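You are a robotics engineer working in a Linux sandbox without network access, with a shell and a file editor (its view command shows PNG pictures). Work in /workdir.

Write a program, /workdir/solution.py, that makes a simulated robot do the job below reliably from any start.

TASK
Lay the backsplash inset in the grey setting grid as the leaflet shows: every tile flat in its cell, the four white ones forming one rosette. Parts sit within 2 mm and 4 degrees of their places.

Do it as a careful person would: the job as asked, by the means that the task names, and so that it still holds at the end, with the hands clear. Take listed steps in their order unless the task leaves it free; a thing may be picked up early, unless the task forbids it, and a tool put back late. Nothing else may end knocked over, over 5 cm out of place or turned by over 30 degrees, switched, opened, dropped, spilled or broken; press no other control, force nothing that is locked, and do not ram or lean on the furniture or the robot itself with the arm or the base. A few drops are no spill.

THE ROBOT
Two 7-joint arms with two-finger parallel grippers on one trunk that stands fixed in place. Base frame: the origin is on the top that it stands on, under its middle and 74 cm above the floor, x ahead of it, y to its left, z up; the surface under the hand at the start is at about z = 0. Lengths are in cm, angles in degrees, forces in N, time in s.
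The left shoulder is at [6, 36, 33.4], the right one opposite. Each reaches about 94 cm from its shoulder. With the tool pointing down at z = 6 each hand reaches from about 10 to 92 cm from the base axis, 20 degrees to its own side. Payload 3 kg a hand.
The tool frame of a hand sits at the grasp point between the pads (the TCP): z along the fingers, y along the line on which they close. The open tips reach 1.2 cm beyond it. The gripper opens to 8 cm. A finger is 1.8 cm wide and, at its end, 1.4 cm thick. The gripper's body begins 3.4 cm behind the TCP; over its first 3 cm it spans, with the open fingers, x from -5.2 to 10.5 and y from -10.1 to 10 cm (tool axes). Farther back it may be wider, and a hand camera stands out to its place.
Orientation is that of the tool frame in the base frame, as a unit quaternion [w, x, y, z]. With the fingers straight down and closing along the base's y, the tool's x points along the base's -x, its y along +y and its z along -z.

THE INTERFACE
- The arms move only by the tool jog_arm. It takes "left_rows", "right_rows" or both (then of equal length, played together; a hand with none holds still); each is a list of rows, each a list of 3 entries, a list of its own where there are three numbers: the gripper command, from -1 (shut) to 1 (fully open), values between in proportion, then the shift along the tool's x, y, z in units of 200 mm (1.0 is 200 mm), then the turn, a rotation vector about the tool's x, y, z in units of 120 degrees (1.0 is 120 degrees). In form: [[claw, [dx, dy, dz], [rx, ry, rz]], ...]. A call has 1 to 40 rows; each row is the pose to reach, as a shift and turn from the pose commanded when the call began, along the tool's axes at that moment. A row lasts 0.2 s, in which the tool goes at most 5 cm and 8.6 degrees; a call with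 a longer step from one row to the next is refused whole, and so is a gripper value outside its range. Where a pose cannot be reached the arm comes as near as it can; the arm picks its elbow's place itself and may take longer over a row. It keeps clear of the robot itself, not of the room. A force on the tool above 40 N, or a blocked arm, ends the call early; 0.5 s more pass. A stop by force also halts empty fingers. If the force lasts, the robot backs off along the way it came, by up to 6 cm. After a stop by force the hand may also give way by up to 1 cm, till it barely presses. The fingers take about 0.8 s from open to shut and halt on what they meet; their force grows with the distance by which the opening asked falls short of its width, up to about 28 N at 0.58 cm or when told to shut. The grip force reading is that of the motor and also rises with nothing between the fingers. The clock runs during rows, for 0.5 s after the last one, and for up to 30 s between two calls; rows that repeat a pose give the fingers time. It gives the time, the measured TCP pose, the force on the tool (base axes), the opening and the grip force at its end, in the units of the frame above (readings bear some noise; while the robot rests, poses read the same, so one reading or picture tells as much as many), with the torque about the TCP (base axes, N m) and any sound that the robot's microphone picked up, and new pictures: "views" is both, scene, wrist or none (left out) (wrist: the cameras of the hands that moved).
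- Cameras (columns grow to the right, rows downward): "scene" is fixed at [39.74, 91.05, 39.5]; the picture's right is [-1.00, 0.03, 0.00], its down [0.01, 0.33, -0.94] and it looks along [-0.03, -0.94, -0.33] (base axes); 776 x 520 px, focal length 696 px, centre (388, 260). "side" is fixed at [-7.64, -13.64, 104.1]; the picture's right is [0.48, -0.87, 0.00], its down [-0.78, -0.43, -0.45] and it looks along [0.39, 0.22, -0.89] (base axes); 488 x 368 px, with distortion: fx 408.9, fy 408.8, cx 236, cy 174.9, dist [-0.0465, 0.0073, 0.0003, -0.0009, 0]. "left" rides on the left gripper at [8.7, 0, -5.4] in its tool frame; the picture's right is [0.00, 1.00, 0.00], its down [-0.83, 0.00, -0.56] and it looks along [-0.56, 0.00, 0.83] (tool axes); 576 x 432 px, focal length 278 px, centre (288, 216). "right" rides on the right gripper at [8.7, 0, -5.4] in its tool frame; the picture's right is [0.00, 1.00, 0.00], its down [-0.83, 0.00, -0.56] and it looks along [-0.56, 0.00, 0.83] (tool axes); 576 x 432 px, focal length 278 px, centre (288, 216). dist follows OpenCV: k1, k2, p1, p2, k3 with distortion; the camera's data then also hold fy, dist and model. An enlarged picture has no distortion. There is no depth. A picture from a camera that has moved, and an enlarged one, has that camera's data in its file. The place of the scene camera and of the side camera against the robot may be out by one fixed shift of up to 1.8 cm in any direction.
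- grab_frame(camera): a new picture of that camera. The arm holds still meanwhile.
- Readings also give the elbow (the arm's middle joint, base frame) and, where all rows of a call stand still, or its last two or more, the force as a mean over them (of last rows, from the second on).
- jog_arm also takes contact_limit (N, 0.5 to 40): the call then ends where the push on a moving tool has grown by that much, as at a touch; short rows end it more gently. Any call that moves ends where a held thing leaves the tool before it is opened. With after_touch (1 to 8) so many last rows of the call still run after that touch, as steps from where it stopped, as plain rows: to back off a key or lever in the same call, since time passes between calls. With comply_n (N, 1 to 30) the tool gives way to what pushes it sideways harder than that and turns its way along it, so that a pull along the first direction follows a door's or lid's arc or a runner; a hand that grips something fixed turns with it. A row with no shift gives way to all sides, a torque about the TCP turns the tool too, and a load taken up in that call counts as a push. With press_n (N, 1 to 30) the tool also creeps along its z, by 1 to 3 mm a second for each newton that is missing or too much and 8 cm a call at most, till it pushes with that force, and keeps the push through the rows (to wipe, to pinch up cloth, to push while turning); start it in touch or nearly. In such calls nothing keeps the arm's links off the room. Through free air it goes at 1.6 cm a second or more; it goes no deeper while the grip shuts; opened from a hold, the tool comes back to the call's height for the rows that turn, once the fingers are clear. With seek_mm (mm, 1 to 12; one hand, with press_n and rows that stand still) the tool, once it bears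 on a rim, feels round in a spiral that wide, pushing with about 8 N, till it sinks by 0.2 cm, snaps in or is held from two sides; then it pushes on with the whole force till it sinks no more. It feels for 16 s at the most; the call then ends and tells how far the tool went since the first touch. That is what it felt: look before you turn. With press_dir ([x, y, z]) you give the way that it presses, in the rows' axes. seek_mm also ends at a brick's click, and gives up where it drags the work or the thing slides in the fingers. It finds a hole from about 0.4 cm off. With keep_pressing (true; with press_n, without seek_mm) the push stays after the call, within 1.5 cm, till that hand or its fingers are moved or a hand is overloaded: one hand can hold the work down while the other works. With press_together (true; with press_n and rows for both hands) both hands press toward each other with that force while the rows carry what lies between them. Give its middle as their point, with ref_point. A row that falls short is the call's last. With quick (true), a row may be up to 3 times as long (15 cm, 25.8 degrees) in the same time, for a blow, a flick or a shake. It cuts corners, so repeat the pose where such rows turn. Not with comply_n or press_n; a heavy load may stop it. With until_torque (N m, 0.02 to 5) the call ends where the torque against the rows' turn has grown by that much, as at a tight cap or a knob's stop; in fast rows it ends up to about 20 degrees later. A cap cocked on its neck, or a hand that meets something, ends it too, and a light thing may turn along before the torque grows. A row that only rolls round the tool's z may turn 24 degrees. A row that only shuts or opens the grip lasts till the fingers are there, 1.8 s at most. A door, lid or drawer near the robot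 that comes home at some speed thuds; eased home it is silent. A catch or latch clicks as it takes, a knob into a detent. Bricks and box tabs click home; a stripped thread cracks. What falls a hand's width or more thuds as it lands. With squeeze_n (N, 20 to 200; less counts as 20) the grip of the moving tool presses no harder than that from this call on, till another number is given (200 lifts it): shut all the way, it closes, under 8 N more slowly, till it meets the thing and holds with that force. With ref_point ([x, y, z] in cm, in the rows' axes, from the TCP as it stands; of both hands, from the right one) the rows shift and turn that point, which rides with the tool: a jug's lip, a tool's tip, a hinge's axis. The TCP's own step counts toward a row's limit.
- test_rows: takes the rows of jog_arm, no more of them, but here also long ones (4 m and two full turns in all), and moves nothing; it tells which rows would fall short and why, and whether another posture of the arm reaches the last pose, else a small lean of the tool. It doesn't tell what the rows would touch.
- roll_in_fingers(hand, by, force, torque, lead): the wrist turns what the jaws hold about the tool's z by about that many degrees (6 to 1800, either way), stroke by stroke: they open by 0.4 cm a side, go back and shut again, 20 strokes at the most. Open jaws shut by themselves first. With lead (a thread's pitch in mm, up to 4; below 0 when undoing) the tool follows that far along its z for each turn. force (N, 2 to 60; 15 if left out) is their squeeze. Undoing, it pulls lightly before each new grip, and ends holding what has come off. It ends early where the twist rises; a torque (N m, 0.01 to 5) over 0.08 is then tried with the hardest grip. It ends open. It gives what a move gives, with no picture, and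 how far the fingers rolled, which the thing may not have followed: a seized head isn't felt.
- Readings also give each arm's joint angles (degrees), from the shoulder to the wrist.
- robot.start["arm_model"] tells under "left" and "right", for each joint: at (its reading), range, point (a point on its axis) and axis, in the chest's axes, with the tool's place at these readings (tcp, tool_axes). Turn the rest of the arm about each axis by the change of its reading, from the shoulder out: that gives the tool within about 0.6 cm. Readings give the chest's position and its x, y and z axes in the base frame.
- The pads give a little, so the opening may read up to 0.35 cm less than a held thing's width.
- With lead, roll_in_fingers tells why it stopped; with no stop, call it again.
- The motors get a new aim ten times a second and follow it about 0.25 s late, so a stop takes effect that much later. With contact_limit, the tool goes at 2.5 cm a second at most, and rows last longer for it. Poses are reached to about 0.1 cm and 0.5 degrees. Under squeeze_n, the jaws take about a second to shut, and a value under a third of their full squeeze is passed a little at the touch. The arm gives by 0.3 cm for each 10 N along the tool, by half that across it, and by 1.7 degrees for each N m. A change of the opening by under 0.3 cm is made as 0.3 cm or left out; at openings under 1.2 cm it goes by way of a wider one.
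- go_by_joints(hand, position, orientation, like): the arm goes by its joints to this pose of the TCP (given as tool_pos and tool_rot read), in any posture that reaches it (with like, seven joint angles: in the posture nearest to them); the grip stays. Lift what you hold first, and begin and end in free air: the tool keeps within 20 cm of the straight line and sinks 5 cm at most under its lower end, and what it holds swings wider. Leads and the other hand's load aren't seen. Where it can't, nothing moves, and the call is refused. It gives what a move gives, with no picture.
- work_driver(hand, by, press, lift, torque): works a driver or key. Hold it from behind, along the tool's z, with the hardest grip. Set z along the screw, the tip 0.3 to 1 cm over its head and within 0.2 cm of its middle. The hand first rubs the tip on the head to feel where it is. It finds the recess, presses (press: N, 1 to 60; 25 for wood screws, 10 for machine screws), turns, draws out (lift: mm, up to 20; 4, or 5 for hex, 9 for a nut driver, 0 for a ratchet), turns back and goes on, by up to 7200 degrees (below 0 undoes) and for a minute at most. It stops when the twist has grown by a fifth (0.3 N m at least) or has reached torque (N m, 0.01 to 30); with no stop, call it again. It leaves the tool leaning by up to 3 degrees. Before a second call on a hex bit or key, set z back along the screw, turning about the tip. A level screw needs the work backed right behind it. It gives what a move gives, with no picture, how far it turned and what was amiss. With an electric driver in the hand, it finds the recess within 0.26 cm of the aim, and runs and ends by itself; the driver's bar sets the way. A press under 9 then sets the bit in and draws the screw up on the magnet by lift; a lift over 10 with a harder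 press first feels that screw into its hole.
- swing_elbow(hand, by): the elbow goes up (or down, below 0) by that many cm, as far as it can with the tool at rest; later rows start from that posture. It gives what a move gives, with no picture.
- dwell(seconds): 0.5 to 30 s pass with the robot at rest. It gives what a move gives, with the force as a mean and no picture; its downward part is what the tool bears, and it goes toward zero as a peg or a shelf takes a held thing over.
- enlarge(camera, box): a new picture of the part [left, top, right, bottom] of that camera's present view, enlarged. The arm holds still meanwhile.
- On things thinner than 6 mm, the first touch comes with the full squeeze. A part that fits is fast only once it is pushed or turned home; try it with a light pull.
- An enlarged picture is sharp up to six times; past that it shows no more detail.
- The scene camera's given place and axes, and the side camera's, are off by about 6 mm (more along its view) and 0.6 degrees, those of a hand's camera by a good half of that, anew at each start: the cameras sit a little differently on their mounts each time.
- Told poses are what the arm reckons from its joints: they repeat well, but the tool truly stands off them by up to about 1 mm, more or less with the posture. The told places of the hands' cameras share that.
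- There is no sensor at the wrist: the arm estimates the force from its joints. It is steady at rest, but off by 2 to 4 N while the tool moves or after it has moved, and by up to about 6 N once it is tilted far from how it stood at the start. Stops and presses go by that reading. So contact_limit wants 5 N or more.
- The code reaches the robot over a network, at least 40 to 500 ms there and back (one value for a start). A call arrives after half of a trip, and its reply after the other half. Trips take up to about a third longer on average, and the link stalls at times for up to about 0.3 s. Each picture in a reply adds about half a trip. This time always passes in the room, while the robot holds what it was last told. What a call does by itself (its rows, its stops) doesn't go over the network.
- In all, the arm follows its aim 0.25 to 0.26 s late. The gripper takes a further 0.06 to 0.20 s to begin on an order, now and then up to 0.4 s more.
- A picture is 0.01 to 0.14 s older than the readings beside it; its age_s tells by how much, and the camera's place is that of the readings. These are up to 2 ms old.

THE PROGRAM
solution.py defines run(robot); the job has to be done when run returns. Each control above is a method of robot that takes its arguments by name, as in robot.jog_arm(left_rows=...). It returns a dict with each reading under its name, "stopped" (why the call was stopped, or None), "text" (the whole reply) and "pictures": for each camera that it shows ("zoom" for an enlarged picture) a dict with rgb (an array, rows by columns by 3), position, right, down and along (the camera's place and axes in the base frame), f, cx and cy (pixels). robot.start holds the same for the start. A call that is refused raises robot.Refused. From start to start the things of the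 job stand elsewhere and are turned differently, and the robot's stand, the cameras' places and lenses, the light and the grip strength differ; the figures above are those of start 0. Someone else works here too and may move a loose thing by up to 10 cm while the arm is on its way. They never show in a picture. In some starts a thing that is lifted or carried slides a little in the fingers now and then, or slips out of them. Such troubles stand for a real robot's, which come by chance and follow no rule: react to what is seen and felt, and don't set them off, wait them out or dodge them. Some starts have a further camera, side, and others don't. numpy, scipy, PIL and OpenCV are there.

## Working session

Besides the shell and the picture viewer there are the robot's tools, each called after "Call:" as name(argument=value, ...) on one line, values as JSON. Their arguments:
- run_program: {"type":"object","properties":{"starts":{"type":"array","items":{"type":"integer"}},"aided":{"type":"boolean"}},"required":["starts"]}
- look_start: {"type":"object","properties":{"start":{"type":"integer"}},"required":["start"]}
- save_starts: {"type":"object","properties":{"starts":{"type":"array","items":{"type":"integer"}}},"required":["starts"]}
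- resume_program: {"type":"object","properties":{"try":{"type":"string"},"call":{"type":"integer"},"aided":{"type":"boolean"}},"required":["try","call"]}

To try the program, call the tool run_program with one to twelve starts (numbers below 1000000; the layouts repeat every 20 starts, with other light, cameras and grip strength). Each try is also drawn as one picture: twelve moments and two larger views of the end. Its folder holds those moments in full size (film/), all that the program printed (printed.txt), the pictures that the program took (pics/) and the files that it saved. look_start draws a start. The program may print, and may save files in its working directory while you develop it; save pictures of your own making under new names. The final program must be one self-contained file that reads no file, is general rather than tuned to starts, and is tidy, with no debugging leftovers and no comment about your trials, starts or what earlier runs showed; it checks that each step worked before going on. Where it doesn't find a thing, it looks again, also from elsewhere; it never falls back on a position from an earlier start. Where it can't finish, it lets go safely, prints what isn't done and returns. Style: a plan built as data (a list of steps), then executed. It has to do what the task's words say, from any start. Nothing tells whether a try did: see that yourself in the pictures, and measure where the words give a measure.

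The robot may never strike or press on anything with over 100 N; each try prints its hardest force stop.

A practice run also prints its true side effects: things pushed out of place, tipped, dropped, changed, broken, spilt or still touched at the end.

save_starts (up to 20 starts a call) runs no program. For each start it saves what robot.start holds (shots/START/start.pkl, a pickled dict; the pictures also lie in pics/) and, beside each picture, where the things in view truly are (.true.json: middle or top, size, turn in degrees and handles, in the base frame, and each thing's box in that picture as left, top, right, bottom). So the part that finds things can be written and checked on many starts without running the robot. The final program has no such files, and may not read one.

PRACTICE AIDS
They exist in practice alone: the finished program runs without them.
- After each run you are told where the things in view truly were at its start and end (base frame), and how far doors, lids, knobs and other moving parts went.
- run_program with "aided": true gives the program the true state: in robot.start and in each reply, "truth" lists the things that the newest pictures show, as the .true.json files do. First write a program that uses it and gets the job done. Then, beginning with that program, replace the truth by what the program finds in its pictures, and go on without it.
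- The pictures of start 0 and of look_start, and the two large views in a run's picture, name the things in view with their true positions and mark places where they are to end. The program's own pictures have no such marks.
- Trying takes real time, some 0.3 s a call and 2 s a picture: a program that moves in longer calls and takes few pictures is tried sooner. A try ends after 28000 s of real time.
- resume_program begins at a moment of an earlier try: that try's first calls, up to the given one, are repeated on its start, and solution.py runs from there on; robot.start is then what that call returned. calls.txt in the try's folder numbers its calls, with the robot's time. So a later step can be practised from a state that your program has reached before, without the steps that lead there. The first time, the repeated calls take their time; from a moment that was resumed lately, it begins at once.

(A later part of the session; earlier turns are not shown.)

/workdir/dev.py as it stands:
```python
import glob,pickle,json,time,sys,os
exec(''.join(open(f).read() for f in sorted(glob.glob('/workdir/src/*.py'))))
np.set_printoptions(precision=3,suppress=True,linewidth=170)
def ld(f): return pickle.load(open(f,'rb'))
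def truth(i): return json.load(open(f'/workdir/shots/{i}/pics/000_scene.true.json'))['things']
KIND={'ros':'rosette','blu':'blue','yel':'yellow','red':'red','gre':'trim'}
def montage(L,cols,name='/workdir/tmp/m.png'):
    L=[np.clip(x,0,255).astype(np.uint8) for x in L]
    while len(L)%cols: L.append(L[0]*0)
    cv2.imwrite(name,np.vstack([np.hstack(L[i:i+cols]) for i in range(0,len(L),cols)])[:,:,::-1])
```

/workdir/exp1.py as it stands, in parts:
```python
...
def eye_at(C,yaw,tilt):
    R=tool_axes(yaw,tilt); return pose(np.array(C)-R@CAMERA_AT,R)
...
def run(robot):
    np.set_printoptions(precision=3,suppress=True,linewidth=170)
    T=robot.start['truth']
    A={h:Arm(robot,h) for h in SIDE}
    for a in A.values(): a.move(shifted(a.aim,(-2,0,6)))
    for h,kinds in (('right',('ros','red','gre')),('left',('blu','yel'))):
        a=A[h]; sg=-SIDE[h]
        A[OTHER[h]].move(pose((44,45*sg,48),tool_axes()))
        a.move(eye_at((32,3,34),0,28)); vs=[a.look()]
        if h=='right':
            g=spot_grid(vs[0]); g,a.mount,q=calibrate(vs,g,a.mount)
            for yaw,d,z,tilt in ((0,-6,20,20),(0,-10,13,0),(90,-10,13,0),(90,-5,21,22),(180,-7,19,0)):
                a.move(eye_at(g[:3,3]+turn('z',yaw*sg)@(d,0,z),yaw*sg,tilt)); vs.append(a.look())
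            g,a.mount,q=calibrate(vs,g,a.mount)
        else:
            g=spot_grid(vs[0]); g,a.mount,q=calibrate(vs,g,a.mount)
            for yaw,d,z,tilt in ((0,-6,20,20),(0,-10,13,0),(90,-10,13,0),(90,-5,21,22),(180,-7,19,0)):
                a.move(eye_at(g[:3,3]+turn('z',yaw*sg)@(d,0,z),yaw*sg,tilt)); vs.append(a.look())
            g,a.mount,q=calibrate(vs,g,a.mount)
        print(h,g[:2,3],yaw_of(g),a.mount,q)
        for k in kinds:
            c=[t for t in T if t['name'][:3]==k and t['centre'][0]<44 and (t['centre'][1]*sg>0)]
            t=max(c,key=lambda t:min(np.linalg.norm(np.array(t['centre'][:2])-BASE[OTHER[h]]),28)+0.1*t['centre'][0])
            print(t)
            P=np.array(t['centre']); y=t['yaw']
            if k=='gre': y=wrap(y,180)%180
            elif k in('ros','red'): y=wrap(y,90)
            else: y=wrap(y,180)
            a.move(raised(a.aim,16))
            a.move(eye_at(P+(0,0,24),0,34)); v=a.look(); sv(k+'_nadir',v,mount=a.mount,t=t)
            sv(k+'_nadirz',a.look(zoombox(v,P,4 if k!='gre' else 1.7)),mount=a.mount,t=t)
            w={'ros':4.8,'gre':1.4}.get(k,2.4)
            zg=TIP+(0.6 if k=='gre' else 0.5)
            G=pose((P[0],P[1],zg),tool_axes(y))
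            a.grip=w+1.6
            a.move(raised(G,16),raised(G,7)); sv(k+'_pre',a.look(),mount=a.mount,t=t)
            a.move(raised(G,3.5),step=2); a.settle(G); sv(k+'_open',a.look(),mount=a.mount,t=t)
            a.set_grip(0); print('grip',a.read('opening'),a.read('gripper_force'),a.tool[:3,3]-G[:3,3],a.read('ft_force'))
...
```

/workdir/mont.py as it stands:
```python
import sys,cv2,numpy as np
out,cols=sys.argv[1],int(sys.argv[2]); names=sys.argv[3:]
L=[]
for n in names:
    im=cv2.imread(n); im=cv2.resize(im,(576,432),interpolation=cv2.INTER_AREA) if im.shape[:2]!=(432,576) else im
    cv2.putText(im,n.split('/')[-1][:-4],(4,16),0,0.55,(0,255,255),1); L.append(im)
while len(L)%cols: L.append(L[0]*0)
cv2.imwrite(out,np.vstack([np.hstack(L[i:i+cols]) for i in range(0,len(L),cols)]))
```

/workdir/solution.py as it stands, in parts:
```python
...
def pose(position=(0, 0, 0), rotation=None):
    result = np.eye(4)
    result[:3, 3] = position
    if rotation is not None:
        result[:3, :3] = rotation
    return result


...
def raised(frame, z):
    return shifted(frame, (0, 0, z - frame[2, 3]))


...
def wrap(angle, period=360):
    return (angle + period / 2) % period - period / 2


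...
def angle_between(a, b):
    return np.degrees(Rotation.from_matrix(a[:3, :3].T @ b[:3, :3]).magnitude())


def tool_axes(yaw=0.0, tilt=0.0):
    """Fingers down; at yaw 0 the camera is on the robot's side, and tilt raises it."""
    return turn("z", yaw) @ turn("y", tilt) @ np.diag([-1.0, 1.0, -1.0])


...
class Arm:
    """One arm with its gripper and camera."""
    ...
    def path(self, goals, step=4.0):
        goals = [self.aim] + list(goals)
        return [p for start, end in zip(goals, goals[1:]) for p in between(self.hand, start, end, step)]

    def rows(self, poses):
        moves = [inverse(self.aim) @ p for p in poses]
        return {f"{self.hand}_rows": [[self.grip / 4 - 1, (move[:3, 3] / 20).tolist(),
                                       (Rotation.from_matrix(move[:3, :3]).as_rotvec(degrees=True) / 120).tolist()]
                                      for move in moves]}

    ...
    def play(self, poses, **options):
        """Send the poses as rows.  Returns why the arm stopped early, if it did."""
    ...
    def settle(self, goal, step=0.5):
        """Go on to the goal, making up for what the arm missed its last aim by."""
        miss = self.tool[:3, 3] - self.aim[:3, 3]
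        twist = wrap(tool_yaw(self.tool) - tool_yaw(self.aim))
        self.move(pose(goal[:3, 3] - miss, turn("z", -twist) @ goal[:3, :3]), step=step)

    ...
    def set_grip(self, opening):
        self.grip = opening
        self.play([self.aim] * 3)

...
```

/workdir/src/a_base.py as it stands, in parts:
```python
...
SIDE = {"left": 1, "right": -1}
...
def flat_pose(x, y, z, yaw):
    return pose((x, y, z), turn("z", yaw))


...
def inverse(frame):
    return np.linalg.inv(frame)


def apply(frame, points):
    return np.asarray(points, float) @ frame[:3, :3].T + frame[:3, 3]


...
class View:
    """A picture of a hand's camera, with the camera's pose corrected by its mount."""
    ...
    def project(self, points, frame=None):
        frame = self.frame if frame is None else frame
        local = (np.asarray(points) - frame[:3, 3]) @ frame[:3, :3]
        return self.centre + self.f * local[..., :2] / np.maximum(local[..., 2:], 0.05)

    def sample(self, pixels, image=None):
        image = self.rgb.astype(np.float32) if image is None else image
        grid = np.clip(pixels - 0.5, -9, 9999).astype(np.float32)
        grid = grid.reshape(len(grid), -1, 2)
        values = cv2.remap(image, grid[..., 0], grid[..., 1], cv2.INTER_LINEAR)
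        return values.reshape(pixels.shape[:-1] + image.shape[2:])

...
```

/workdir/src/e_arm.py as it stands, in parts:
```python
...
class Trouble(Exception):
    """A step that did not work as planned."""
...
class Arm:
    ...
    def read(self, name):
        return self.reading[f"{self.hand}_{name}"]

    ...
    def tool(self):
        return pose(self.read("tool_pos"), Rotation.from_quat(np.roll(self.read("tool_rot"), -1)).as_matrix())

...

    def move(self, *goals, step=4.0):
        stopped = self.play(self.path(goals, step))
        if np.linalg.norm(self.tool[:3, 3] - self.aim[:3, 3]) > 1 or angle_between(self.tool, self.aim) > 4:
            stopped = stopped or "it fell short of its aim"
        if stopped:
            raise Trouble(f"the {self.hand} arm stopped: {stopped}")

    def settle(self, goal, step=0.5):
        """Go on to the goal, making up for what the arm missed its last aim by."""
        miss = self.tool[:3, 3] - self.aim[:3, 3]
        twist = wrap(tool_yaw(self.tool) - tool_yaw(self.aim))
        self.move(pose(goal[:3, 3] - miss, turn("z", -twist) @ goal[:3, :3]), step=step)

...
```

```bash
cd /workdir && tail -12 runs/011_start0/calls.txt | cut -c1-420; ls runs/011_start0 runs/011_start0/pics | head -60
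```

```text
39 48.3 s enlarge
40 51.2 s jog_arm
41 51.4 s grab_frame
42 52.5 s jog_arm
43 54.0 s jog_arm
44 54.2 s grab_frame
45 55.9 s jog_arm
46 56.1 s grab_frame
47 56.3 s enlarge
48 57.8 s jog_arm
49 58.0 s grab_frame
50 60.1 s jog_arm
runs/011_start0:
calls.txt
film
film.png
pics
printed.txt
red_lift.pkl
red_lift.png
red_nadir.pkl
red_nadir.png
red_nadirz.pkl
red_nadirz.png
red_open.pkl
red_open.png
red_pre.pkl
red_pre.png
red_shut.pkl
red_shut.png
red_shutz.pkl
red_shutz.png
ros_lift.pkl
ros_lift.png
ros_nadir.pkl
ros_nadir.png
ros_nadirz.pkl
ros_nadirz.png
ros_open.pkl
ros_open.png
ros_over.pkl
ros_over.png
ros_pre.pkl
ros_pre.png
ros_rel.pkl
ros_rel.png
ros_shut.pkl
ros_shut.png
ros_shutz.pkl
ros_shutz.png
solution.py

runs/011_start0/pics:
000_left.json
000_left.png
000_right.json
000_right.png
000_scene.json
000_scene.png
000_side.json
000_side.png
006_right.json
006_right.png
008_right.json
008_right.png
010_right.json
010_right.png
013_right.json
013_right.png
015_right.json
015_right.png
018_right.json
```

```bash
cd /workdir && cat > exp2.py <<'EOF'

def run(robot):
    np.set_printoptions(precision=3,suppress=True,linewidth=170)
    robot.start=robot.dwell(seconds=0.5)
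    a=Arm(robot,'right'); a.grip=0
    print(robot.start['text'])
    G=pose((31.65,3.76,5.5),tool_axes(0))
    print(robot.test_rows(**a.rows(a.path([G])))['text'])
    a.play(a.path([G])); print(a.reading['text'])
    print(robot.dwell(seconds=1)['text'])
EOF
cat src/*.py exp2.py > solution.py
```

```text
(no output)
```

Call:
resume_program(try="011_start0", call=48)

```text
start 0: the program ran to its end; ended at 63 s after 4 calls; force stops 0; side effects: none; picture: runs/012_start0/film.png
truly, at the start (base frame, cm): rosette tile middle [13.4, 12.2, 0.5], turned 34.0 degrees; blue border tile middle [21.7, -12.2, 0.5], turned -1.0 degrees; yellow border tile middle [12.0, -11.2, 0.5], turned 27.0 degrees; red corner tile middle [17.1, 38.7, 0.5], turned -94.0 degrees; green pencil trim middle [42.8, 31.3, 0.8], turned -91.0 degrees; rosette tile middle [10.8, 23.6, 0.5], turned -86.0 degrees; blue border tile middle [24.4, -23.9, 0.5], turned -23.0 degrees; yellow border tile middle [14.8, -26.0, 0.5], turned 19.0 degrees; red corner tile middle [20.8, 23.6, 0.5], turned -77.0 degrees; green pencil trim middle [52.5, 23.7, 0.8], turned -67.0 degrees; rosette tile middle [29.6, 22.3, 0.5], turned 157.0 degrees; blue border tile middle [33.3, -18.1, 0.5], turned -1.0 degrees; yellow border tile middle [29.0, -12.0, 0.5], turned 13.0 degrees; red corner tile middle [38.4, 30.1, 0.5], turned -67.0 degrees; green pencil trim middle [40.8, -20.5, 0.8], turned -89.0 degrees; rosette tile middle [22.7, 30.6, 0.5], turned -106.0 degrees
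truly, at the end (base frame, cm): rosette tile middle [13.4, 12.2, 0.5], turned 34.0 degrees; blue border tile middle [21.7, -12.2, 0.5], turned -1.0 degrees; yellow border tile middle [12.0, -11.2, 0.5], turned 27.0 degrees; red corner tile middle [17.1, 38.7, 0.5], turned -94.0 degrees; green pencil trim middle [42.8, 31.3, 0.8], turned -91.0 degrees; rosette tile middle [10.8, 23.6, 0.5], turned -86.0 degrees; blue border tile middle [24.4, -23.9, 0.5], turned -23.0 degrees; yellow border tile middle [14.8, -26.0, 0.5], turned 19.0 degrees; red corner tile middle [20.8, 23.6, 0.5], turned -77.0 degrees; green pencil trim middle [52.5, 23.7, 0.8], turned -67.0 degrees; rosette tile middle [29.6, 22.3, 0.5], turned 157.0 degrees; blue border tile middle [33.3, -18.1, 0.5], turned -1.0 degrees; yellow border tile middle [29.0, -12.0, 0.5], turned 13.0 degrees; red corner tile middle [38.8, 23.4, 0.5], turned -67.0 degrees; green pencil trim middle [40.8, -20.5, 0.8], turned -89.0 degrees; rosette tile middle [22.7, 30.6, 0.5], turned -106.0 degrees
t: 59.0
left_tool_pos: [43.97, 44.93, 47.98]
left_tool_rot: [0.0, 0.0, 1.0, 0.0]
left_ft_force: [0.7, -1.6, 0.0]
left_mean force: [0.65, -1.54, -0.01]
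left_torque: [0.3, -0.01, 0.01]
left_opening: 7.99
left_gripper_force: 0.0
left_joint angles: [-6.6, -30.5, -5.1, 126.9, -2.6, 83.6, -10.6]
left_elbow: [-2.98, 35.68, 64.78]
right_tool_pos: [37.9, 29.66, 5.95]
right_tool_rot: [0.018, -0.188, 0.982, -0.003]
right_ft_force: [-0.8, -0.9, 1.7]
right_mean force: [-0.82, -1.0, 1.65]
right_torque: [0.06, -0.05, -0.23]
right_opening: 0.0
right_gripper_force: 21.7
right_joint angles: [50.0, 54.1, 18.8, 79.7, -22.9, 49.0, 54.9]
right_elbow: [23.3, -11.19, 45.6]
chest position: [-0.01, -0.02, 33.41]
chest axes: [[1.0, 0.0, 0.0], [0.0, 1.0, 0.0], [0.0, 0.0, 1.0]]
every row is in reach
t: 61.3
left_tool_pos: [43.98, 44.91, 47.97]
left_tool_rot: [0.0, 0.0, 1.0, 0.0]
left_ft_force: [1.5, -0.3, 0.3]
left_torque: [0.1, 0.08, 0.05]
left_opening: 7.99
left_gripper_force: 0.1
left_joint angles: [-6.6, -30.5, -5.1, 126.9, -2.6, 83.6, -10.6]
left_elbow: [-2.98, 35.68, 64.78]
right_tool_pos: [31.61, 3.76, 5.52]
right_tool_rot: [0.001, -0.001, 1.0, -0.002]
right_ft_force: [1.2, 0.1, 0.6]
right_torque: [0.1, 0.18, -0.26]
right_opening: 0.0
right_gripper_force: 21.6
right_joint angles: [38.3, 21.5, 16.0, 140.9, -18.3, 19.4, 70.5]
right_elbow: [19.4, -22.49, 59.9]
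right joints allow a turn about the tool's z of: [100.0, -310.0]
chest position: [-0.01, -0.02, 33.41]
chest axes: [[1.0, -0.0001, 0.0], [0.0001, 1.0, 0.0], [0.0, 0.0, 1.0]]
t: 63.0
left_tool_pos: [43.96, 44.94, 47.97]
left_tool_rot: [0.0, 0.0, 1.0, 0.0]
left_ft_force: [1.5, -0.3, 0.3]
left_mean force: [1.46, -0.22, 0.27]
left_torque: [0.11, 0.07, 0.04]
left_opening: 7.99
left_gripper_force: 0.0
left_joint angles: [-6.6, -30.5, -5.1, 126.9, -2.6, 83.6, -10.7]
left_elbow: [-2.98, 35.68, 64.78]
right_tool_pos: [31.61, 3.77, 5.51]
right_tool_rot: [0.0, -0.001, 1.0, -0.003]
right_ft_force: [1.2, 0.0, 0.6]
right_mean force: [1.26, 0.07, 0.64]
right_torque: [0.13, 0.18, -0.26]
right_opening: 0.0
right_gripper_force: 22.0
right_joint angles: [38.3, 21.5, 16.0, 140.8, -18.2, 19.6, 70.4]
right_elbow: [19.51, -22.51, 59.9]
chest position: [-0.01, -0.02, 33.41]
chest axes: [[1.0, 0.0, 0.0], [0.0, 1.0, 0.0], [0.0, 0.0, 1.0]]
```

```bash
cd /workdir && cat > exp2.py <<'EOF'

def short(r): print(' | '.join(l for l in r['text'].split('\n') if not l.startswith(('left','chest'))))
def run(robot):
    np.set_printoptions(precision=3,suppress=True,linewidth=170)
    robot.start=robot.dwell(seconds=0.5)
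    a=Arm(robot,'right'); a.grip=0
    short(robot.start)
    G=pose((38.4,30.1,6),tool_axes(23))
    print(robot.test_rows(**a.rows(a.path([G],2)))['text'])
    a.play(a.path([G],2)); short(a.reading)
    short(robot.dwell(seconds=1))
    a.play([a.aim]*2); short(a.reading)
EOF
cat src/*.py exp2.py > solution.py
```

```text
(no output)
```

Call:
resume_program(try="011_start0", call=47)

```text
start 0: the program ran to its end; ended at 62 s after 5 calls; force stops 0; side effects: none; picture: runs/013_start0/film.png
truly, at the start (base frame, cm): rosette tile middle [13.4, 12.2, 0.5], turned 34.0 degrees; blue border tile middle [21.7, -12.2, 0.5], turned -1.0 degrees; yellow border tile middle [12.0, -11.2, 0.5], turned 27.0 degrees; red corner tile middle [17.1, 38.7, 0.5], turned -94.0 degrees; green pencil trim middle [42.8, 31.3, 0.8], turned -91.0 degrees; rosette tile middle [10.8, 23.6, 0.5], turned -86.0 degrees; blue border tile middle [24.4, -23.9, 0.5], turned -23.0 degrees; yellow border tile middle [14.8, -26.0, 0.5], turned 19.0 degrees; red corner tile middle [20.8, 23.6, 0.5], turned -77.0 degrees; green pencil trim middle [52.5, 23.7, 0.8], turned -67.0 degrees; rosette tile middle [29.6, 22.3, 0.5], turned 157.0 degrees; blue border tile middle [33.3, -18.1, 0.5], turned -1.0 degrees; yellow border tile middle [29.0, -12.0, 0.5], turned 13.0 degrees; red corner tile middle [38.4, 30.1, 0.5], turned -67.0 degrees; green pencil trim middle [40.8, -20.5, 0.8], turned -89.0 degrees; rosette tile middle [22.7, 30.6, 0.5], turned -106.0 degrees
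truly, at the end (base frame, cm): rosette tile middle [13.4, 12.2, 0.5], turned 34.0 degrees; blue border tile middle [21.7, -12.2, 0.5], turned -1.0 degrees; yellow border tile middle [12.0, -11.2, 0.5], turned 27.0 degrees; red corner tile middle [17.1, 38.7, 0.5], turned -94.0 degrees; green pencil trim middle [42.8, 31.3, 0.8], turned -91.0 degrees; rosette tile middle [10.8, 23.6, 0.5], turned -86.0 degrees; blue border tile middle [24.4, -23.9, 0.5], turned -23.0 degrees; yellow border tile middle [14.8, -26.0, 0.5], turned 19.0 degrees; red corner tile middle [20.8, 23.6, 0.5], turned -77.0 degrees; green pencil trim middle [52.5, 23.7, 0.8], turned -67.0 degrees; rosette tile middle [29.6, 22.3, 0.5], turned 157.0 degrees; blue border tile middle [33.3, -18.1, 0.5], turned -1.0 degrees; yellow border tile middle [29.0, -12.0, 0.5], turned 13.0 degrees; red corner tile middle [38.8, 23.4, 0.5], turned -67.0 degrees; green pencil trim middle [40.8, -20.5, 0.8], turned -89.0 degrees; rosette tile middle [22.7, 30.6, 0.5], turned -106.0 degrees
t: 57.5 | right_tool_pos: [38.43, 30.11, 1.64] | right_tool_rot: [0.017, -0.199, 0.98, -0.005] | right_ft_force: [0.3, -0.7, 1.7] | right_mean force: [0.36, -0.71, 1.76] | right_torque: [0.07, 0.16, -0.23] | right_opening: 0.0 | right_gripper_force: 22.0 | right_joint angles: [50.8, 60.3, 18.1, 74.9, -24.0, 47.7, 53.4] | right_elbow: [23.82, -10.11, 42.19]
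every row is in reach
t: 59.0 | right_tool_pos: [38.44, 30.08, 6.05] | right_tool_rot: [0.003, -0.199, 0.98, 0.0] | right_ft_force: [1.0, -0.2, -0.1] | right_torque: [0.15, 0.17, -0.29] | right_opening: 0.0 | right_gripper_force: 22.0 | right_joint angles: [49.1, 55.7, 20.1, 76.7, -21.7, 51.2, 51.8] | right_elbow: [23.79, -11.1, 44.8] | right joints allow a turn about the tool's z of: [90.0, -270.0]
t: 60.6 | right_tool_pos: [38.43, 30.1, 6.05] | right_tool_rot: [0.003, -0.199, 0.98, 0.0] | right_ft_force: [1.0, -0.3, -0.2] | right_mean force: [1.01, -0.2, -0.14] | right_torque: [0.15, 0.16, -0.3] | right_opening: 0.0 | right_gripper_force: 22.1 | right_joint angles: [49.1, 55.8, 20.1, 76.7, -21.7, 51.2, 51.8] | right_elbow: [23.79, -11.1, 44.8]
t: 61.6 | right_tool_pos: [38.43, 30.1, 6.05] | right_tool_rot: [0.003, -0.199, 0.98, 0.0] | right_ft_force: [1.0, -0.2, -0.1] | right_mean force: [1.0, -0.22, -0.15] | right_torque: [0.14, 0.15, -0.3] | right_opening: 0.0 | right_gripper_force: 21.9 | right_joint angles: [49.1, 55.8, 20.1, 76.7, -21.7, 51.2, 51.8] | right_elbow: [23.79, -11.1, 44.8] | right joints allow a turn about the tool's z of: [90.0, -270.0]
```

```bash
cd /workdir && cat > exp2.py <<'EOF'

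def short(r): print(' | '.join(l for l in r['text'].split('\n') if not l.startswith(('left','chest','right_ft','right_to'+'rq','right_gr','right_op','right_me'))))
def run(robot):
    np.set_printoptions(precision=3,suppress=True,linewidth=170)
    robot.start=robot.dwell(seconds=0.5)
    a=Arm(robot,'right'); a.grip=4
    short(robot.start)
    G=pose((38.4,30.1,1.72),tool_axes(23))
    W=[raised(G,16),raised(G,7)]
    print(robot.test_rows(**a.rows(a.path(W+[G])))['text'])
    a.play(a.path(W)); short(a.reading)
    a.play(a.path([raised(G,3.5)],2)); short(a.reading)
    a.settle(G); short(a.reading)
    a.set_grip(0); short(a.reading)
EOF
cat src/*.py exp2.py > solution.py
```

```text
(no output)
```

Call:
resume_program(try="011_start0", call=39)

```text
start 0: the program ran to its end; ended at 57 s after 6 calls; force stops 0; side effects: none; picture: runs/014_start0/film.png
truly, at the start (base frame, cm): rosette tile middle [13.4, 12.2, 0.5], turned 34.0 degrees; blue border tile middle [21.7, -12.2, 0.5], turned -1.0 degrees; yellow border tile middle [12.0, -11.2, 0.5], turned 27.0 degrees; red corner tile middle [17.1, 38.7, 0.5], turned -94.0 degrees; green pencil trim middle [42.8, 31.3, 0.8], turned -91.0 degrees; rosette tile middle [10.8, 23.6, 0.5], turned -86.0 degrees; blue border tile middle [24.4, -23.9, 0.5], turned -23.0 degrees; yellow border tile middle [14.8, -26.0, 0.5], turned 19.0 degrees; red corner tile middle [20.8, 23.6, 0.5], turned -77.0 degrees; green pencil trim middle [52.5, 23.7, 0.8], turned -67.0 degrees; rosette tile middle [29.6, 22.3, 0.5], turned 157.0 degrees; blue border tile middle [33.3, -18.1, 0.5], turned -1.0 degrees; yellow border tile middle [29.0, -12.0, 0.5], turned 13.0 degrees; red corner tile middle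 [38.4, 30.1, 0.5], turned -67.0 degrees; green pencil trim middle [40.8, -20.5, 0.8], turned -89.0 degrees; rosette tile middle [22.7, 30.6, 0.5], turned -106.0 degrees
truly, at the end (base frame, cm): rosette tile middle [13.4, 12.2, 0.5], turned 34.0 degrees; blue border tile middle [21.7, -12.2, 0.5], turned -1.0 degrees; yellow border tile middle [12.0, -11.2, 0.5], turned 27.0 degrees; red corner tile middle [17.1, 38.7, 0.5], turned -94.0 degrees; green pencil trim middle [42.8, 31.3, 0.8], turned -91.0 degrees; rosette tile middle [10.8, 23.6, 0.5], turned -86.0 degrees; blue border tile middle [24.4, -23.9, 0.5], turned -23.0 degrees; yellow border tile middle [14.8, -26.0, 0.5], turned 19.0 degrees; red corner tile middle [20.8, 23.6, 0.5], turned -77.0 degrees; green pencil trim middle [52.5, 23.7, 0.8], turned -67.0 degrees; rosette tile middle [29.6, 22.3, 0.5], turned 157.0 degrees; blue border tile middle [33.3, -18.1, 0.5], turned -1.0 degrees; yellow border tile middle [29.0, -12.0, 0.5], turned 13.0 degrees; red corner tile middle [38.8, 23.3, 0.5], turned -65.0 degrees; green pencil trim middle [40.8, -20.5, 0.8], turned -89.0 degrees; rosette tile middle [22.7, 30.6, 0.5], turned -106.0 degrees
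t: 49.5 | right_tool_pos: [41.8, 29.53, 15.19] | right_tool_rot: [-0.276, 0.012, 0.961, 0.003] | right_joint angles: [46.2, 74.1, 26.9, 29.5, 1.4, 95.6, 59.5] | right_elbow: [25.69, -10.0, 35.0]
every row is in reach
t: 52.6 | right_tool_pos: [38.44, 30.12, 7.07] | right_tool_rot: [0.001, -0.199, 0.98, -0.002] | right_joint angles: [49.0, 54.9, 20.3, 76.6, -21.4, 52.4, 51.6] | right_elbow: [23.7, -11.19, 45.22] | right joints allow a turn about the tool's z of: [90.0, -270.0]
t: 53.7 | right_tool_pos: [38.44, 30.15, 3.55] | right_tool_rot: [0.0, -0.199, 0.98, -0.002] | right_joint angles: [49.8, 58.7, 19.3, 75.0, -21.9, 50.0, 51.7] | right_elbow: [24.0, -10.5, 43.1] | right joints allow a turn about the tool's z of: [90.0, -270.0]
t: 55.1 | right_tool_pos: [38.37, 30.12, 1.7] | right_tool_rot: [0.001, -0.199, 0.98, -0.002] | right_joint angles: [50.3, 60.8, 18.8, 74.1, -22.2, 48.8, 51.9] | right_elbow: [24.01, -10.2, 42.0] | right joints allow a turn about the tool's z of: [90.0, -270.0]
t: 56.8 | right_tool_pos: [38.37, 30.11, 1.69] | right_tool_rot: [0.001, -0.199, 0.98, -0.002] | right_joint angles: [50.3, 60.7, 18.8, 74.1, -22.2, 48.8, 51.9] | right_elbow: [24.01, -10.2, 42.0] | right joints allow a turn about the tool's z of: [90.0, -270.0]
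```

```bash
cd /workdir && python - <<'EOF'
s=open('src/e_arm.py').read()
a=s.index("    def move("); b=s.index("    def settle(")
s=s[:a]+'''    def move(self, *goals, step=4.0):
        """Go through free air, and make sure that the tool has arrived."""
        for _ in range(2):
            stopped = self.play(self.path(goals, step))
            if stopped:
                raise Trouble(f"the {self.hand} arm stopped: {stopped}")
            if np.linalg.norm(self.tool[:3, 3] - self.aim[:3, 3]) < 0.22 and angle_between(self.tool, self.aim) < 0.8:
                return
            self.aim, goals = self.tool, goals[-1:]
        raise Trouble(f"the {self.hand} arm fell short of its aim")

'''+s[b:]
open('src/e_arm.py','w').write(s)
s=open('exp1.py').read()
s=s.replace("a.move(eye_at(P+(0,0,24),0,34))","a.move(eye_at(P+(0,0,22),30*sg,30))").replace("and t['centre'][0]<44","and t['centre'][0]<(44 if k=='gre' else 34)")
open('exp1.py','w').write(s)
EOF
cat src/*.py exp1.py > solution.py
```

```text
(no output)
```

Call:
run_program(starts=[0], aided=true)

```text
start 0: the program crashed; ended at 69 s after 58 calls; force stops 0; side effects: none; picture: runs/015_start0/film.png
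truly, at the start (base frame, cm): rosette tile middle [13.4, 12.2, 0.5], turned 34.0 degrees; blue border tile middle [21.7, -12.2, 0.5], turned -1.0 degrees; yellow border tile middle [12.0, -11.2, 0.5], turned 27.0 degrees; red corner tile middle [17.1, 38.7, 0.5], turned -94.0 degrees; green pencil trim middle [42.8, 31.3, 0.8], turned -91.0 degrees; rosette tile middle [10.8, 23.6, 0.5], turned -86.0 degrees; blue border tile middle [24.4, -23.9, 0.5], turned -23.0 degrees; yellow border tile middle [14.8, -26.0, 0.5], turned 19.0 degrees; red corner tile middle [20.8, 23.6, 0.5], turned -77.0 degrees; green pencil trim middle [52.5, 23.7, 0.8], turned -67.0 degrees; rosette tile middle [29.6, 22.3, 0.5], turned 157.0 degrees; blue border tile middle [33.3, -18.1, 0.5], turned -1.0 degrees; yellow border tile middle [29.0, -12.0, 0.5], turned 13.0 degrees; red corner tile middle [38.4, 30.1, 0.5], turned -67.0 degrees; green pencil trim middle [40.8, -20.5, 0.8], turned -89.0 degrees; rosette tile middle [22.7, 30.6, 0.5], turned -106.0 degrees
truly, at the end (base frame, cm): rosette tile middle [13.4, 12.2, 0.5], turned 34.0 degrees; blue border tile middle [21.7, -12.2, 0.5], turned -1.0 degrees; yellow border tile middle [12.0, -11.2, 0.5], turned 27.0 degrees; red corner tile middle [17.1, 38.7, 0.5], turned -94.0 degrees; green pencil trim middle [42.8, 31.3, 0.8], turned -91.0 degrees; rosette tile middle [10.8, 23.6, 0.5], turned -86.0 degrees; blue border tile middle [24.4, -23.9, 0.5], turned -23.0 degrees; yellow border tile middle [14.8, -26.0, 0.5], turned 19.0 degrees; red corner tile middle [20.8, 23.5, 0.5], turned -77.0 degrees; green pencil trim middle [52.5, 23.7, 0.8], turned -67.0 degrees; rosette tile middle [29.6, 22.4, 0.5], turned 157.0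 degrees; blue border tile middle [33.3, -18.1, 0.5], turned -1.0 degrees; yellow border tile middle [29.0, -12.0, 0.5], turned 13.0 degrees; red corner tile middle [38.4, 30.1, 0.5], turned -67.0 degrees; green pencil trim middle [40.8, -20.5, 0.8], turned -89.0 degrees; rosette tile middle [22.7, 30.6, 0.5], turned -106.0 degrees
right [34.156  3.758] -0.034692143597920735 [ 0.331  0.187 -0.148 -0.211  0.258 -0.057] 0.9338842975206612
{'name': 'rosette tile', 'centre': [29.6, 22.3, 0.5], 'size': [4.8, 4.8, 1.0], 'yaw': 157.0, 'tilt': 0, 'foot_top_z': [0.0, 1.0]}
grip 4.68 27.9 [ 0.03  0.04 -0.05] [-0.1, -1.1, 0.6]
lift 4.68 28.2
rel 5.59
{'name': 'red corner tile', 'centre': [20.8, 23.6, 0.5], 'size': [2.4, 2.4, 1.0], 'yaw': -77.0, 'tilt': 0, 'foot_top_z': [0.0, 1.0]}
grip 2.28 27.8 [ 0.03 -0.03  0.  ] [0.1, -0.7, 2.0]
lift 2.28 28.1
rel 3.19
{'name': 'green pencil trim', 'centre': [42.8, 31.3, 0.8], 'size': [17.2, 1.4, 1.6], 'yaw': -91.0, 'tilt': 0, 'foot_top_z': [0.0, 1.6]}
Traceback (most recent call last):
  File "solution.py", line 478, in run
    a.move(eye_at(P+(0,0,22),30*sg,30)); v=a.look(); sv(k+'_nadir',v,mount=a.mount,t=t)
    ~~~~~~^^^^^^^^^^^^^^^^^^^^^^^^^^^^^
  File "solution.py", line 416, in move
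    raise Trouble(f"the {self.hand} arm fell short of its aim")
<run_path>.Trouble: the right arm fell short of its aim
```

```bash
cd /workdir && python - <<'EOF'
s=open('exp1.py').read()
s=s.replace("(('right',('ros','red','gre')),('left',('blu','yel')))","(('right',('ros','red')),('left',('blu','yel','gre')))").replace("eye_at(P+(0,0,22),30*sg,30)","eye_at(P+(0,0,22),30*sg,30 if k!='gre' else 15)").replace("wrap(y,180)%180","wrap(y,180)%180-180")
open('exp1.py','w').write(s)
EOF
cat src/*.py exp1.py > solution.py
```

```text
(no output)
```

Call:
run_program(starts=[0], aided=true)

```text
start 0: the program crashed; ended at 146 s after 119 calls; force stops 1, the hardest at 42 N; side effects: ti trim2 is still touched; picture: runs/016_start0/film.png
truly, at the start (base frame, cm): rosette tile middle [13.4, 12.2, 0.5], turned 34.0 degrees; blue border tile middle [21.7, -12.2, 0.5], turned -1.0 degrees; yellow border tile middle [12.0, -11.2, 0.5], turned 27.0 degrees; red corner tile middle [17.1, 38.7, 0.5], turned -94.0 degrees; green pencil trim middle [42.8, 31.3, 0.8], turned -91.0 degrees; rosette tile middle [10.8, 23.6, 0.5], turned -86.0 degrees; blue border tile middle [24.4, -23.9, 0.5], turned -23.0 degrees; yellow border tile middle [14.8, -26.0, 0.5], turned 19.0 degrees; red corner tile middle [20.8, 23.6, 0.5], turned -77.0 degrees; green pencil trim middle [52.5, 23.7, 0.8], turned -67.0 degrees; rosette tile middle [29.6, 22.3, 0.5], turned 157.0 degrees; blue border tile middle [33.3, -18.1, 0.5], turned -1.0 degrees; yellow border tile middle [29.0, -12.0, 0.5], turned 13.0 degrees; red corner tile middle [38.4, 30.1, 0.5], turned -67.0 degrees; green pencil trim middle [40.8, -20.5, 0.8], turned -89.0 degrees; rosette tile middle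 [22.7, 30.6, 0.5], turned -106.0 degrees
truly, at the end (base frame, cm): rosette tile middle [13.4, 12.2, 0.5], turned 34.0 degrees; blue border tile middle [21.7, -12.2, 0.5], turned -1.0 degrees; yellow border tile middle [12.0, -11.2, 0.5], turned 27.0 degrees; red corner tile middle [17.1, 38.7, 0.5], turned -94.0 degrees; green pencil trim middle [42.8, 31.3, 0.8], turned -91.0 degrees; rosette tile middle [10.8, 23.6, 0.5], turned -86.0 degrees; blue border tile middle [24.4, -23.9, 0.5], turned -23.0 degrees; yellow border tile middle [14.8, -26.0, 0.5], turned 19.0 degrees; red corner tile middle [20.8, 23.7, 0.5], turned -77.0 degrees; green pencil trim middle [52.5, 23.7, 0.8], turned -67.0 degrees; rosette tile middle [29.6, 22.4, 0.5], turned 157.0 degrees; blue border tile middle [33.3, -18.1, 0.5], turned -1.0 degrees; yellow border tile middle [29.0, -12.1, 0.5], turned 13.0 degrees; red corner tile middle [38.4, 30.1, 0.5], turned -67.0 degrees; green pencil trim middle [38.8, -26.1, 0.8], turned -89.0 degrees; rosette tile middle [22.7, 30.6, 0.5], turned -106.0 degrees
right [34.159  3.763] 0.004574351879492478 [ 0.317  0.192 -0.147 -0.2    0.296 -0.079] 0.9504919073310061
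{'name': 'rosette tile', 'centre': [29.6, 22.3, 0.5], 'size': [4.8, 4.8, 1.0], 'yaw': 157.0, 'tilt': 0, 'foot_top_z': [0.0, 1.0]}
grip 4.68 28.0 [ 0.03  0.03 -0.01] [0.6, -1.2, 1.5]
lift 4.68 27.7
rel 5.59
{'name': 'red corner tile', 'centre': [20.8, 23.6, 0.5], 'size': [2.4, 2.4, 1.0], 'yaw': -77.0, 'tilt': 0, 'foot_top_z': [0.0, 1.0]}
grip 2.28 28.0 [ 0.02 -0.05  0.01] [-0.6, -1.0, 1.3]
lift 2.28 27.5
rel 3.19
left [34.094  3.788] 0.07179367129155242 [ 0.125  0.387 -0.197  0.09   0.245 -0.086] 0.892278360343184
{'name': 'blue border tile', 'centre': [33.3, -18.1, 0.5], 'size': [4.8, 2.4, 1.0], 'yaw': -1.0, 'tilt': 0, 'foot_top_z': [0.0, 1.0]}
grip 2.28 27.5 [0.05 0.01 0.04] [0.2, 1.3, 1.1]
lift 2.28 27.9
rel 3.19
{'name': 'yellow border tile', 'centre': [29.0, -12.0, 0.5], 'size': [4.8, 2.4, 1.0], 'yaw': 13.0, 'tilt': 0, 'foot_top_z': [0.0, 1.0]}
grip 2.28 28.2 [-0.01 -0.01  0.01] [1.0, 1.1, 2.3]
lift 2.28 27.9
rel 3.19
{'name': 'green pencil trim', 'centre': [40.8, -20.5, 0.8], 'size': [17.2, 1.4, 1.6], 'yaw': -89.0, 'tilt': 0, 'foot_top_z': [0.0, 1.6]}
Traceback (most recent call last):
  File "solution.py", line 485, in run
    a.move(raised(G,3.5),step=2); a.settle(G); sv(k+'_open',a.look(),mount=a.mount,t=t)
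                                  ~~~~~~~~^^^
  File "solution.py", line 422, in settle
    self.move(pose(goal[:3, 3] - miss, turn("z", -twist) @ goal[:3, :3]), step=step)
    ~~~~~~~~~^^^^^^^^^^^^^^^^^^^^^^^^^^^^^^^^^^^^^^^^^^^^^^^^^^^^^^^^^^^^^^^^^^^^^^^
  File "solution.py", line 412, in move
    raise Trouble(f"the {self.hand} arm stopped: {stopped}")
<run_path>.Trouble: the left arm stopped: stopped in row 3 (left hand): the force on the tool passed its limit at 42 N (the readings are from after the stop); the commanded pose is now the measured one
```

```bash
cd /workdir && R=runs/016_start0; python mont.py tmp/m.png 3 $R/ros_nadirz.png $R/ros_pre.png $R/ros_shut.png $R/red_pre.png $R/red_shutz.png $R/red_over.png $R/blu_shutz.png $R/yel_shutz.png $R/gre_pre.png
```

```text
(no output)
```

View /workdir/tmp/m.png

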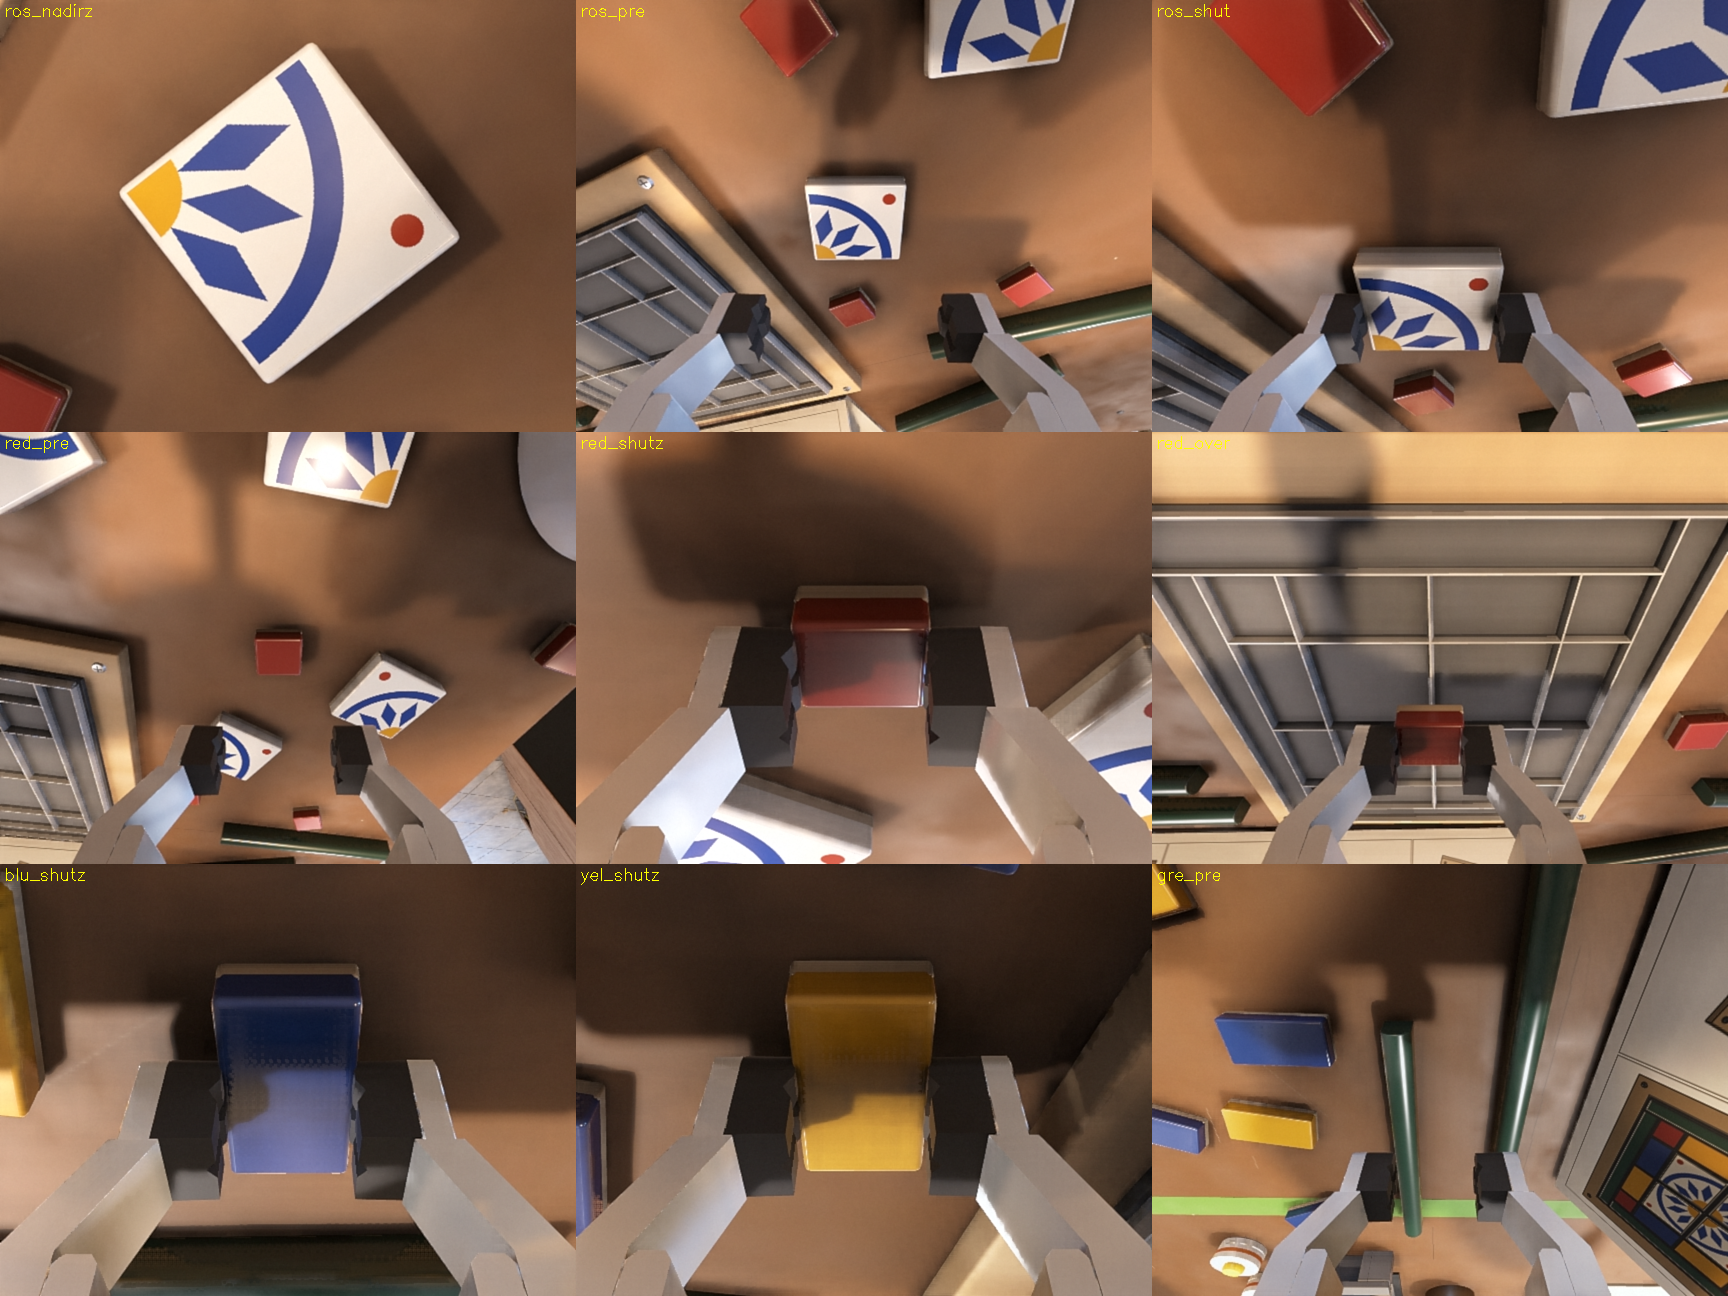

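```bash
cd /workdir && python - <<'EOF'
exec(open('dev.py').read())
for i in range(0,20,3):
    s=ld(f'shots/{i}/start.pkl')
    for h in SIDE:
        T=pose(s[h+'_tool_pos'],Rotation.from_quat(np.roll(s[h+'_tool_rot'],-1)).as_matrix())
        v=View(s['pictures'][h],8,np.zeros(6)); r=inverse(T)@v.told
        print(i,h,r[:3,3],np.round(r[:3,2],4),v.f)
p=ld('runs/016_start0/ros_nadirz.pkl'); v=View(p,8,p['mount'])
# rectify by corner lines
F=flat_pose(29.6,22.3,0,157)
n=720; a=(np.arange(n)+0.5)/n*6-3
P=np.stack(np.meshgrid(a,a,indexing='xy'),-1); P=np.dstack([P,np.ones((n,n))])
img=v.sample(v.project(apply(F,P.reshape(-1,3)).reshape(n,n,3))).astype(np.uint8).copy()
for k in np.arange(-2.4,2.5,0.6):
    c=int((k+3)*120); cv2.line(img,(c,0),(c,n),(0,255,0),1); cv2.line(img,(0,c),(n,c),(0,255,0),1)
montage([img],1)
EOF
```

```text
0 left [ 8.75 -0.02 -5.31] [-0.562 -0.     0.827] 278.5
0 right [ 8.7   0.   -5.34] [-0.562 -0.001  0.827] 278.5
3 left [ 8.78   0.008 -5.27 ] [-0.562 -0.001  0.827] 278.5
3 right [ 8.74  0.   -5.28] [-0.562 -0.001  0.827] 278.5
6 left [ 8.66  -0.073 -5.297] [-0.562  0.001  0.827] 278.5
6 right [ 8.67 -0.06 -5.33] [-0.563  0.     0.827] 278.5
9 left [ 8.669 -0.105 -5.287] [-0.561  0.002  0.828] 278.5
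9 right [ 8.681 -0.066 -5.302] [-0.562 -0.001  0.827] 278.5
12 left [ 8.77 -0.02 -5.27] [-0.562  0.001  0.827] 278.5
12 right [ 8.71 -0.03 -5.34] [-0.562  0.001  0.827] 278.5
15 left [ 8.72 -0.1  -5.29] [-0.563 -0.001  0.827] 278.5
15 right [ 8.71  -0.073 -5.3  ] [-0.561 -0.001  0.828] 278.5
18 left [ 8.57  0.1  -5.26] [-0.563 -0.001  0.827] 278.5
18 right [ 8.62  0.09 -5.31] [-0.563 -0.     0.826] 278.5
```

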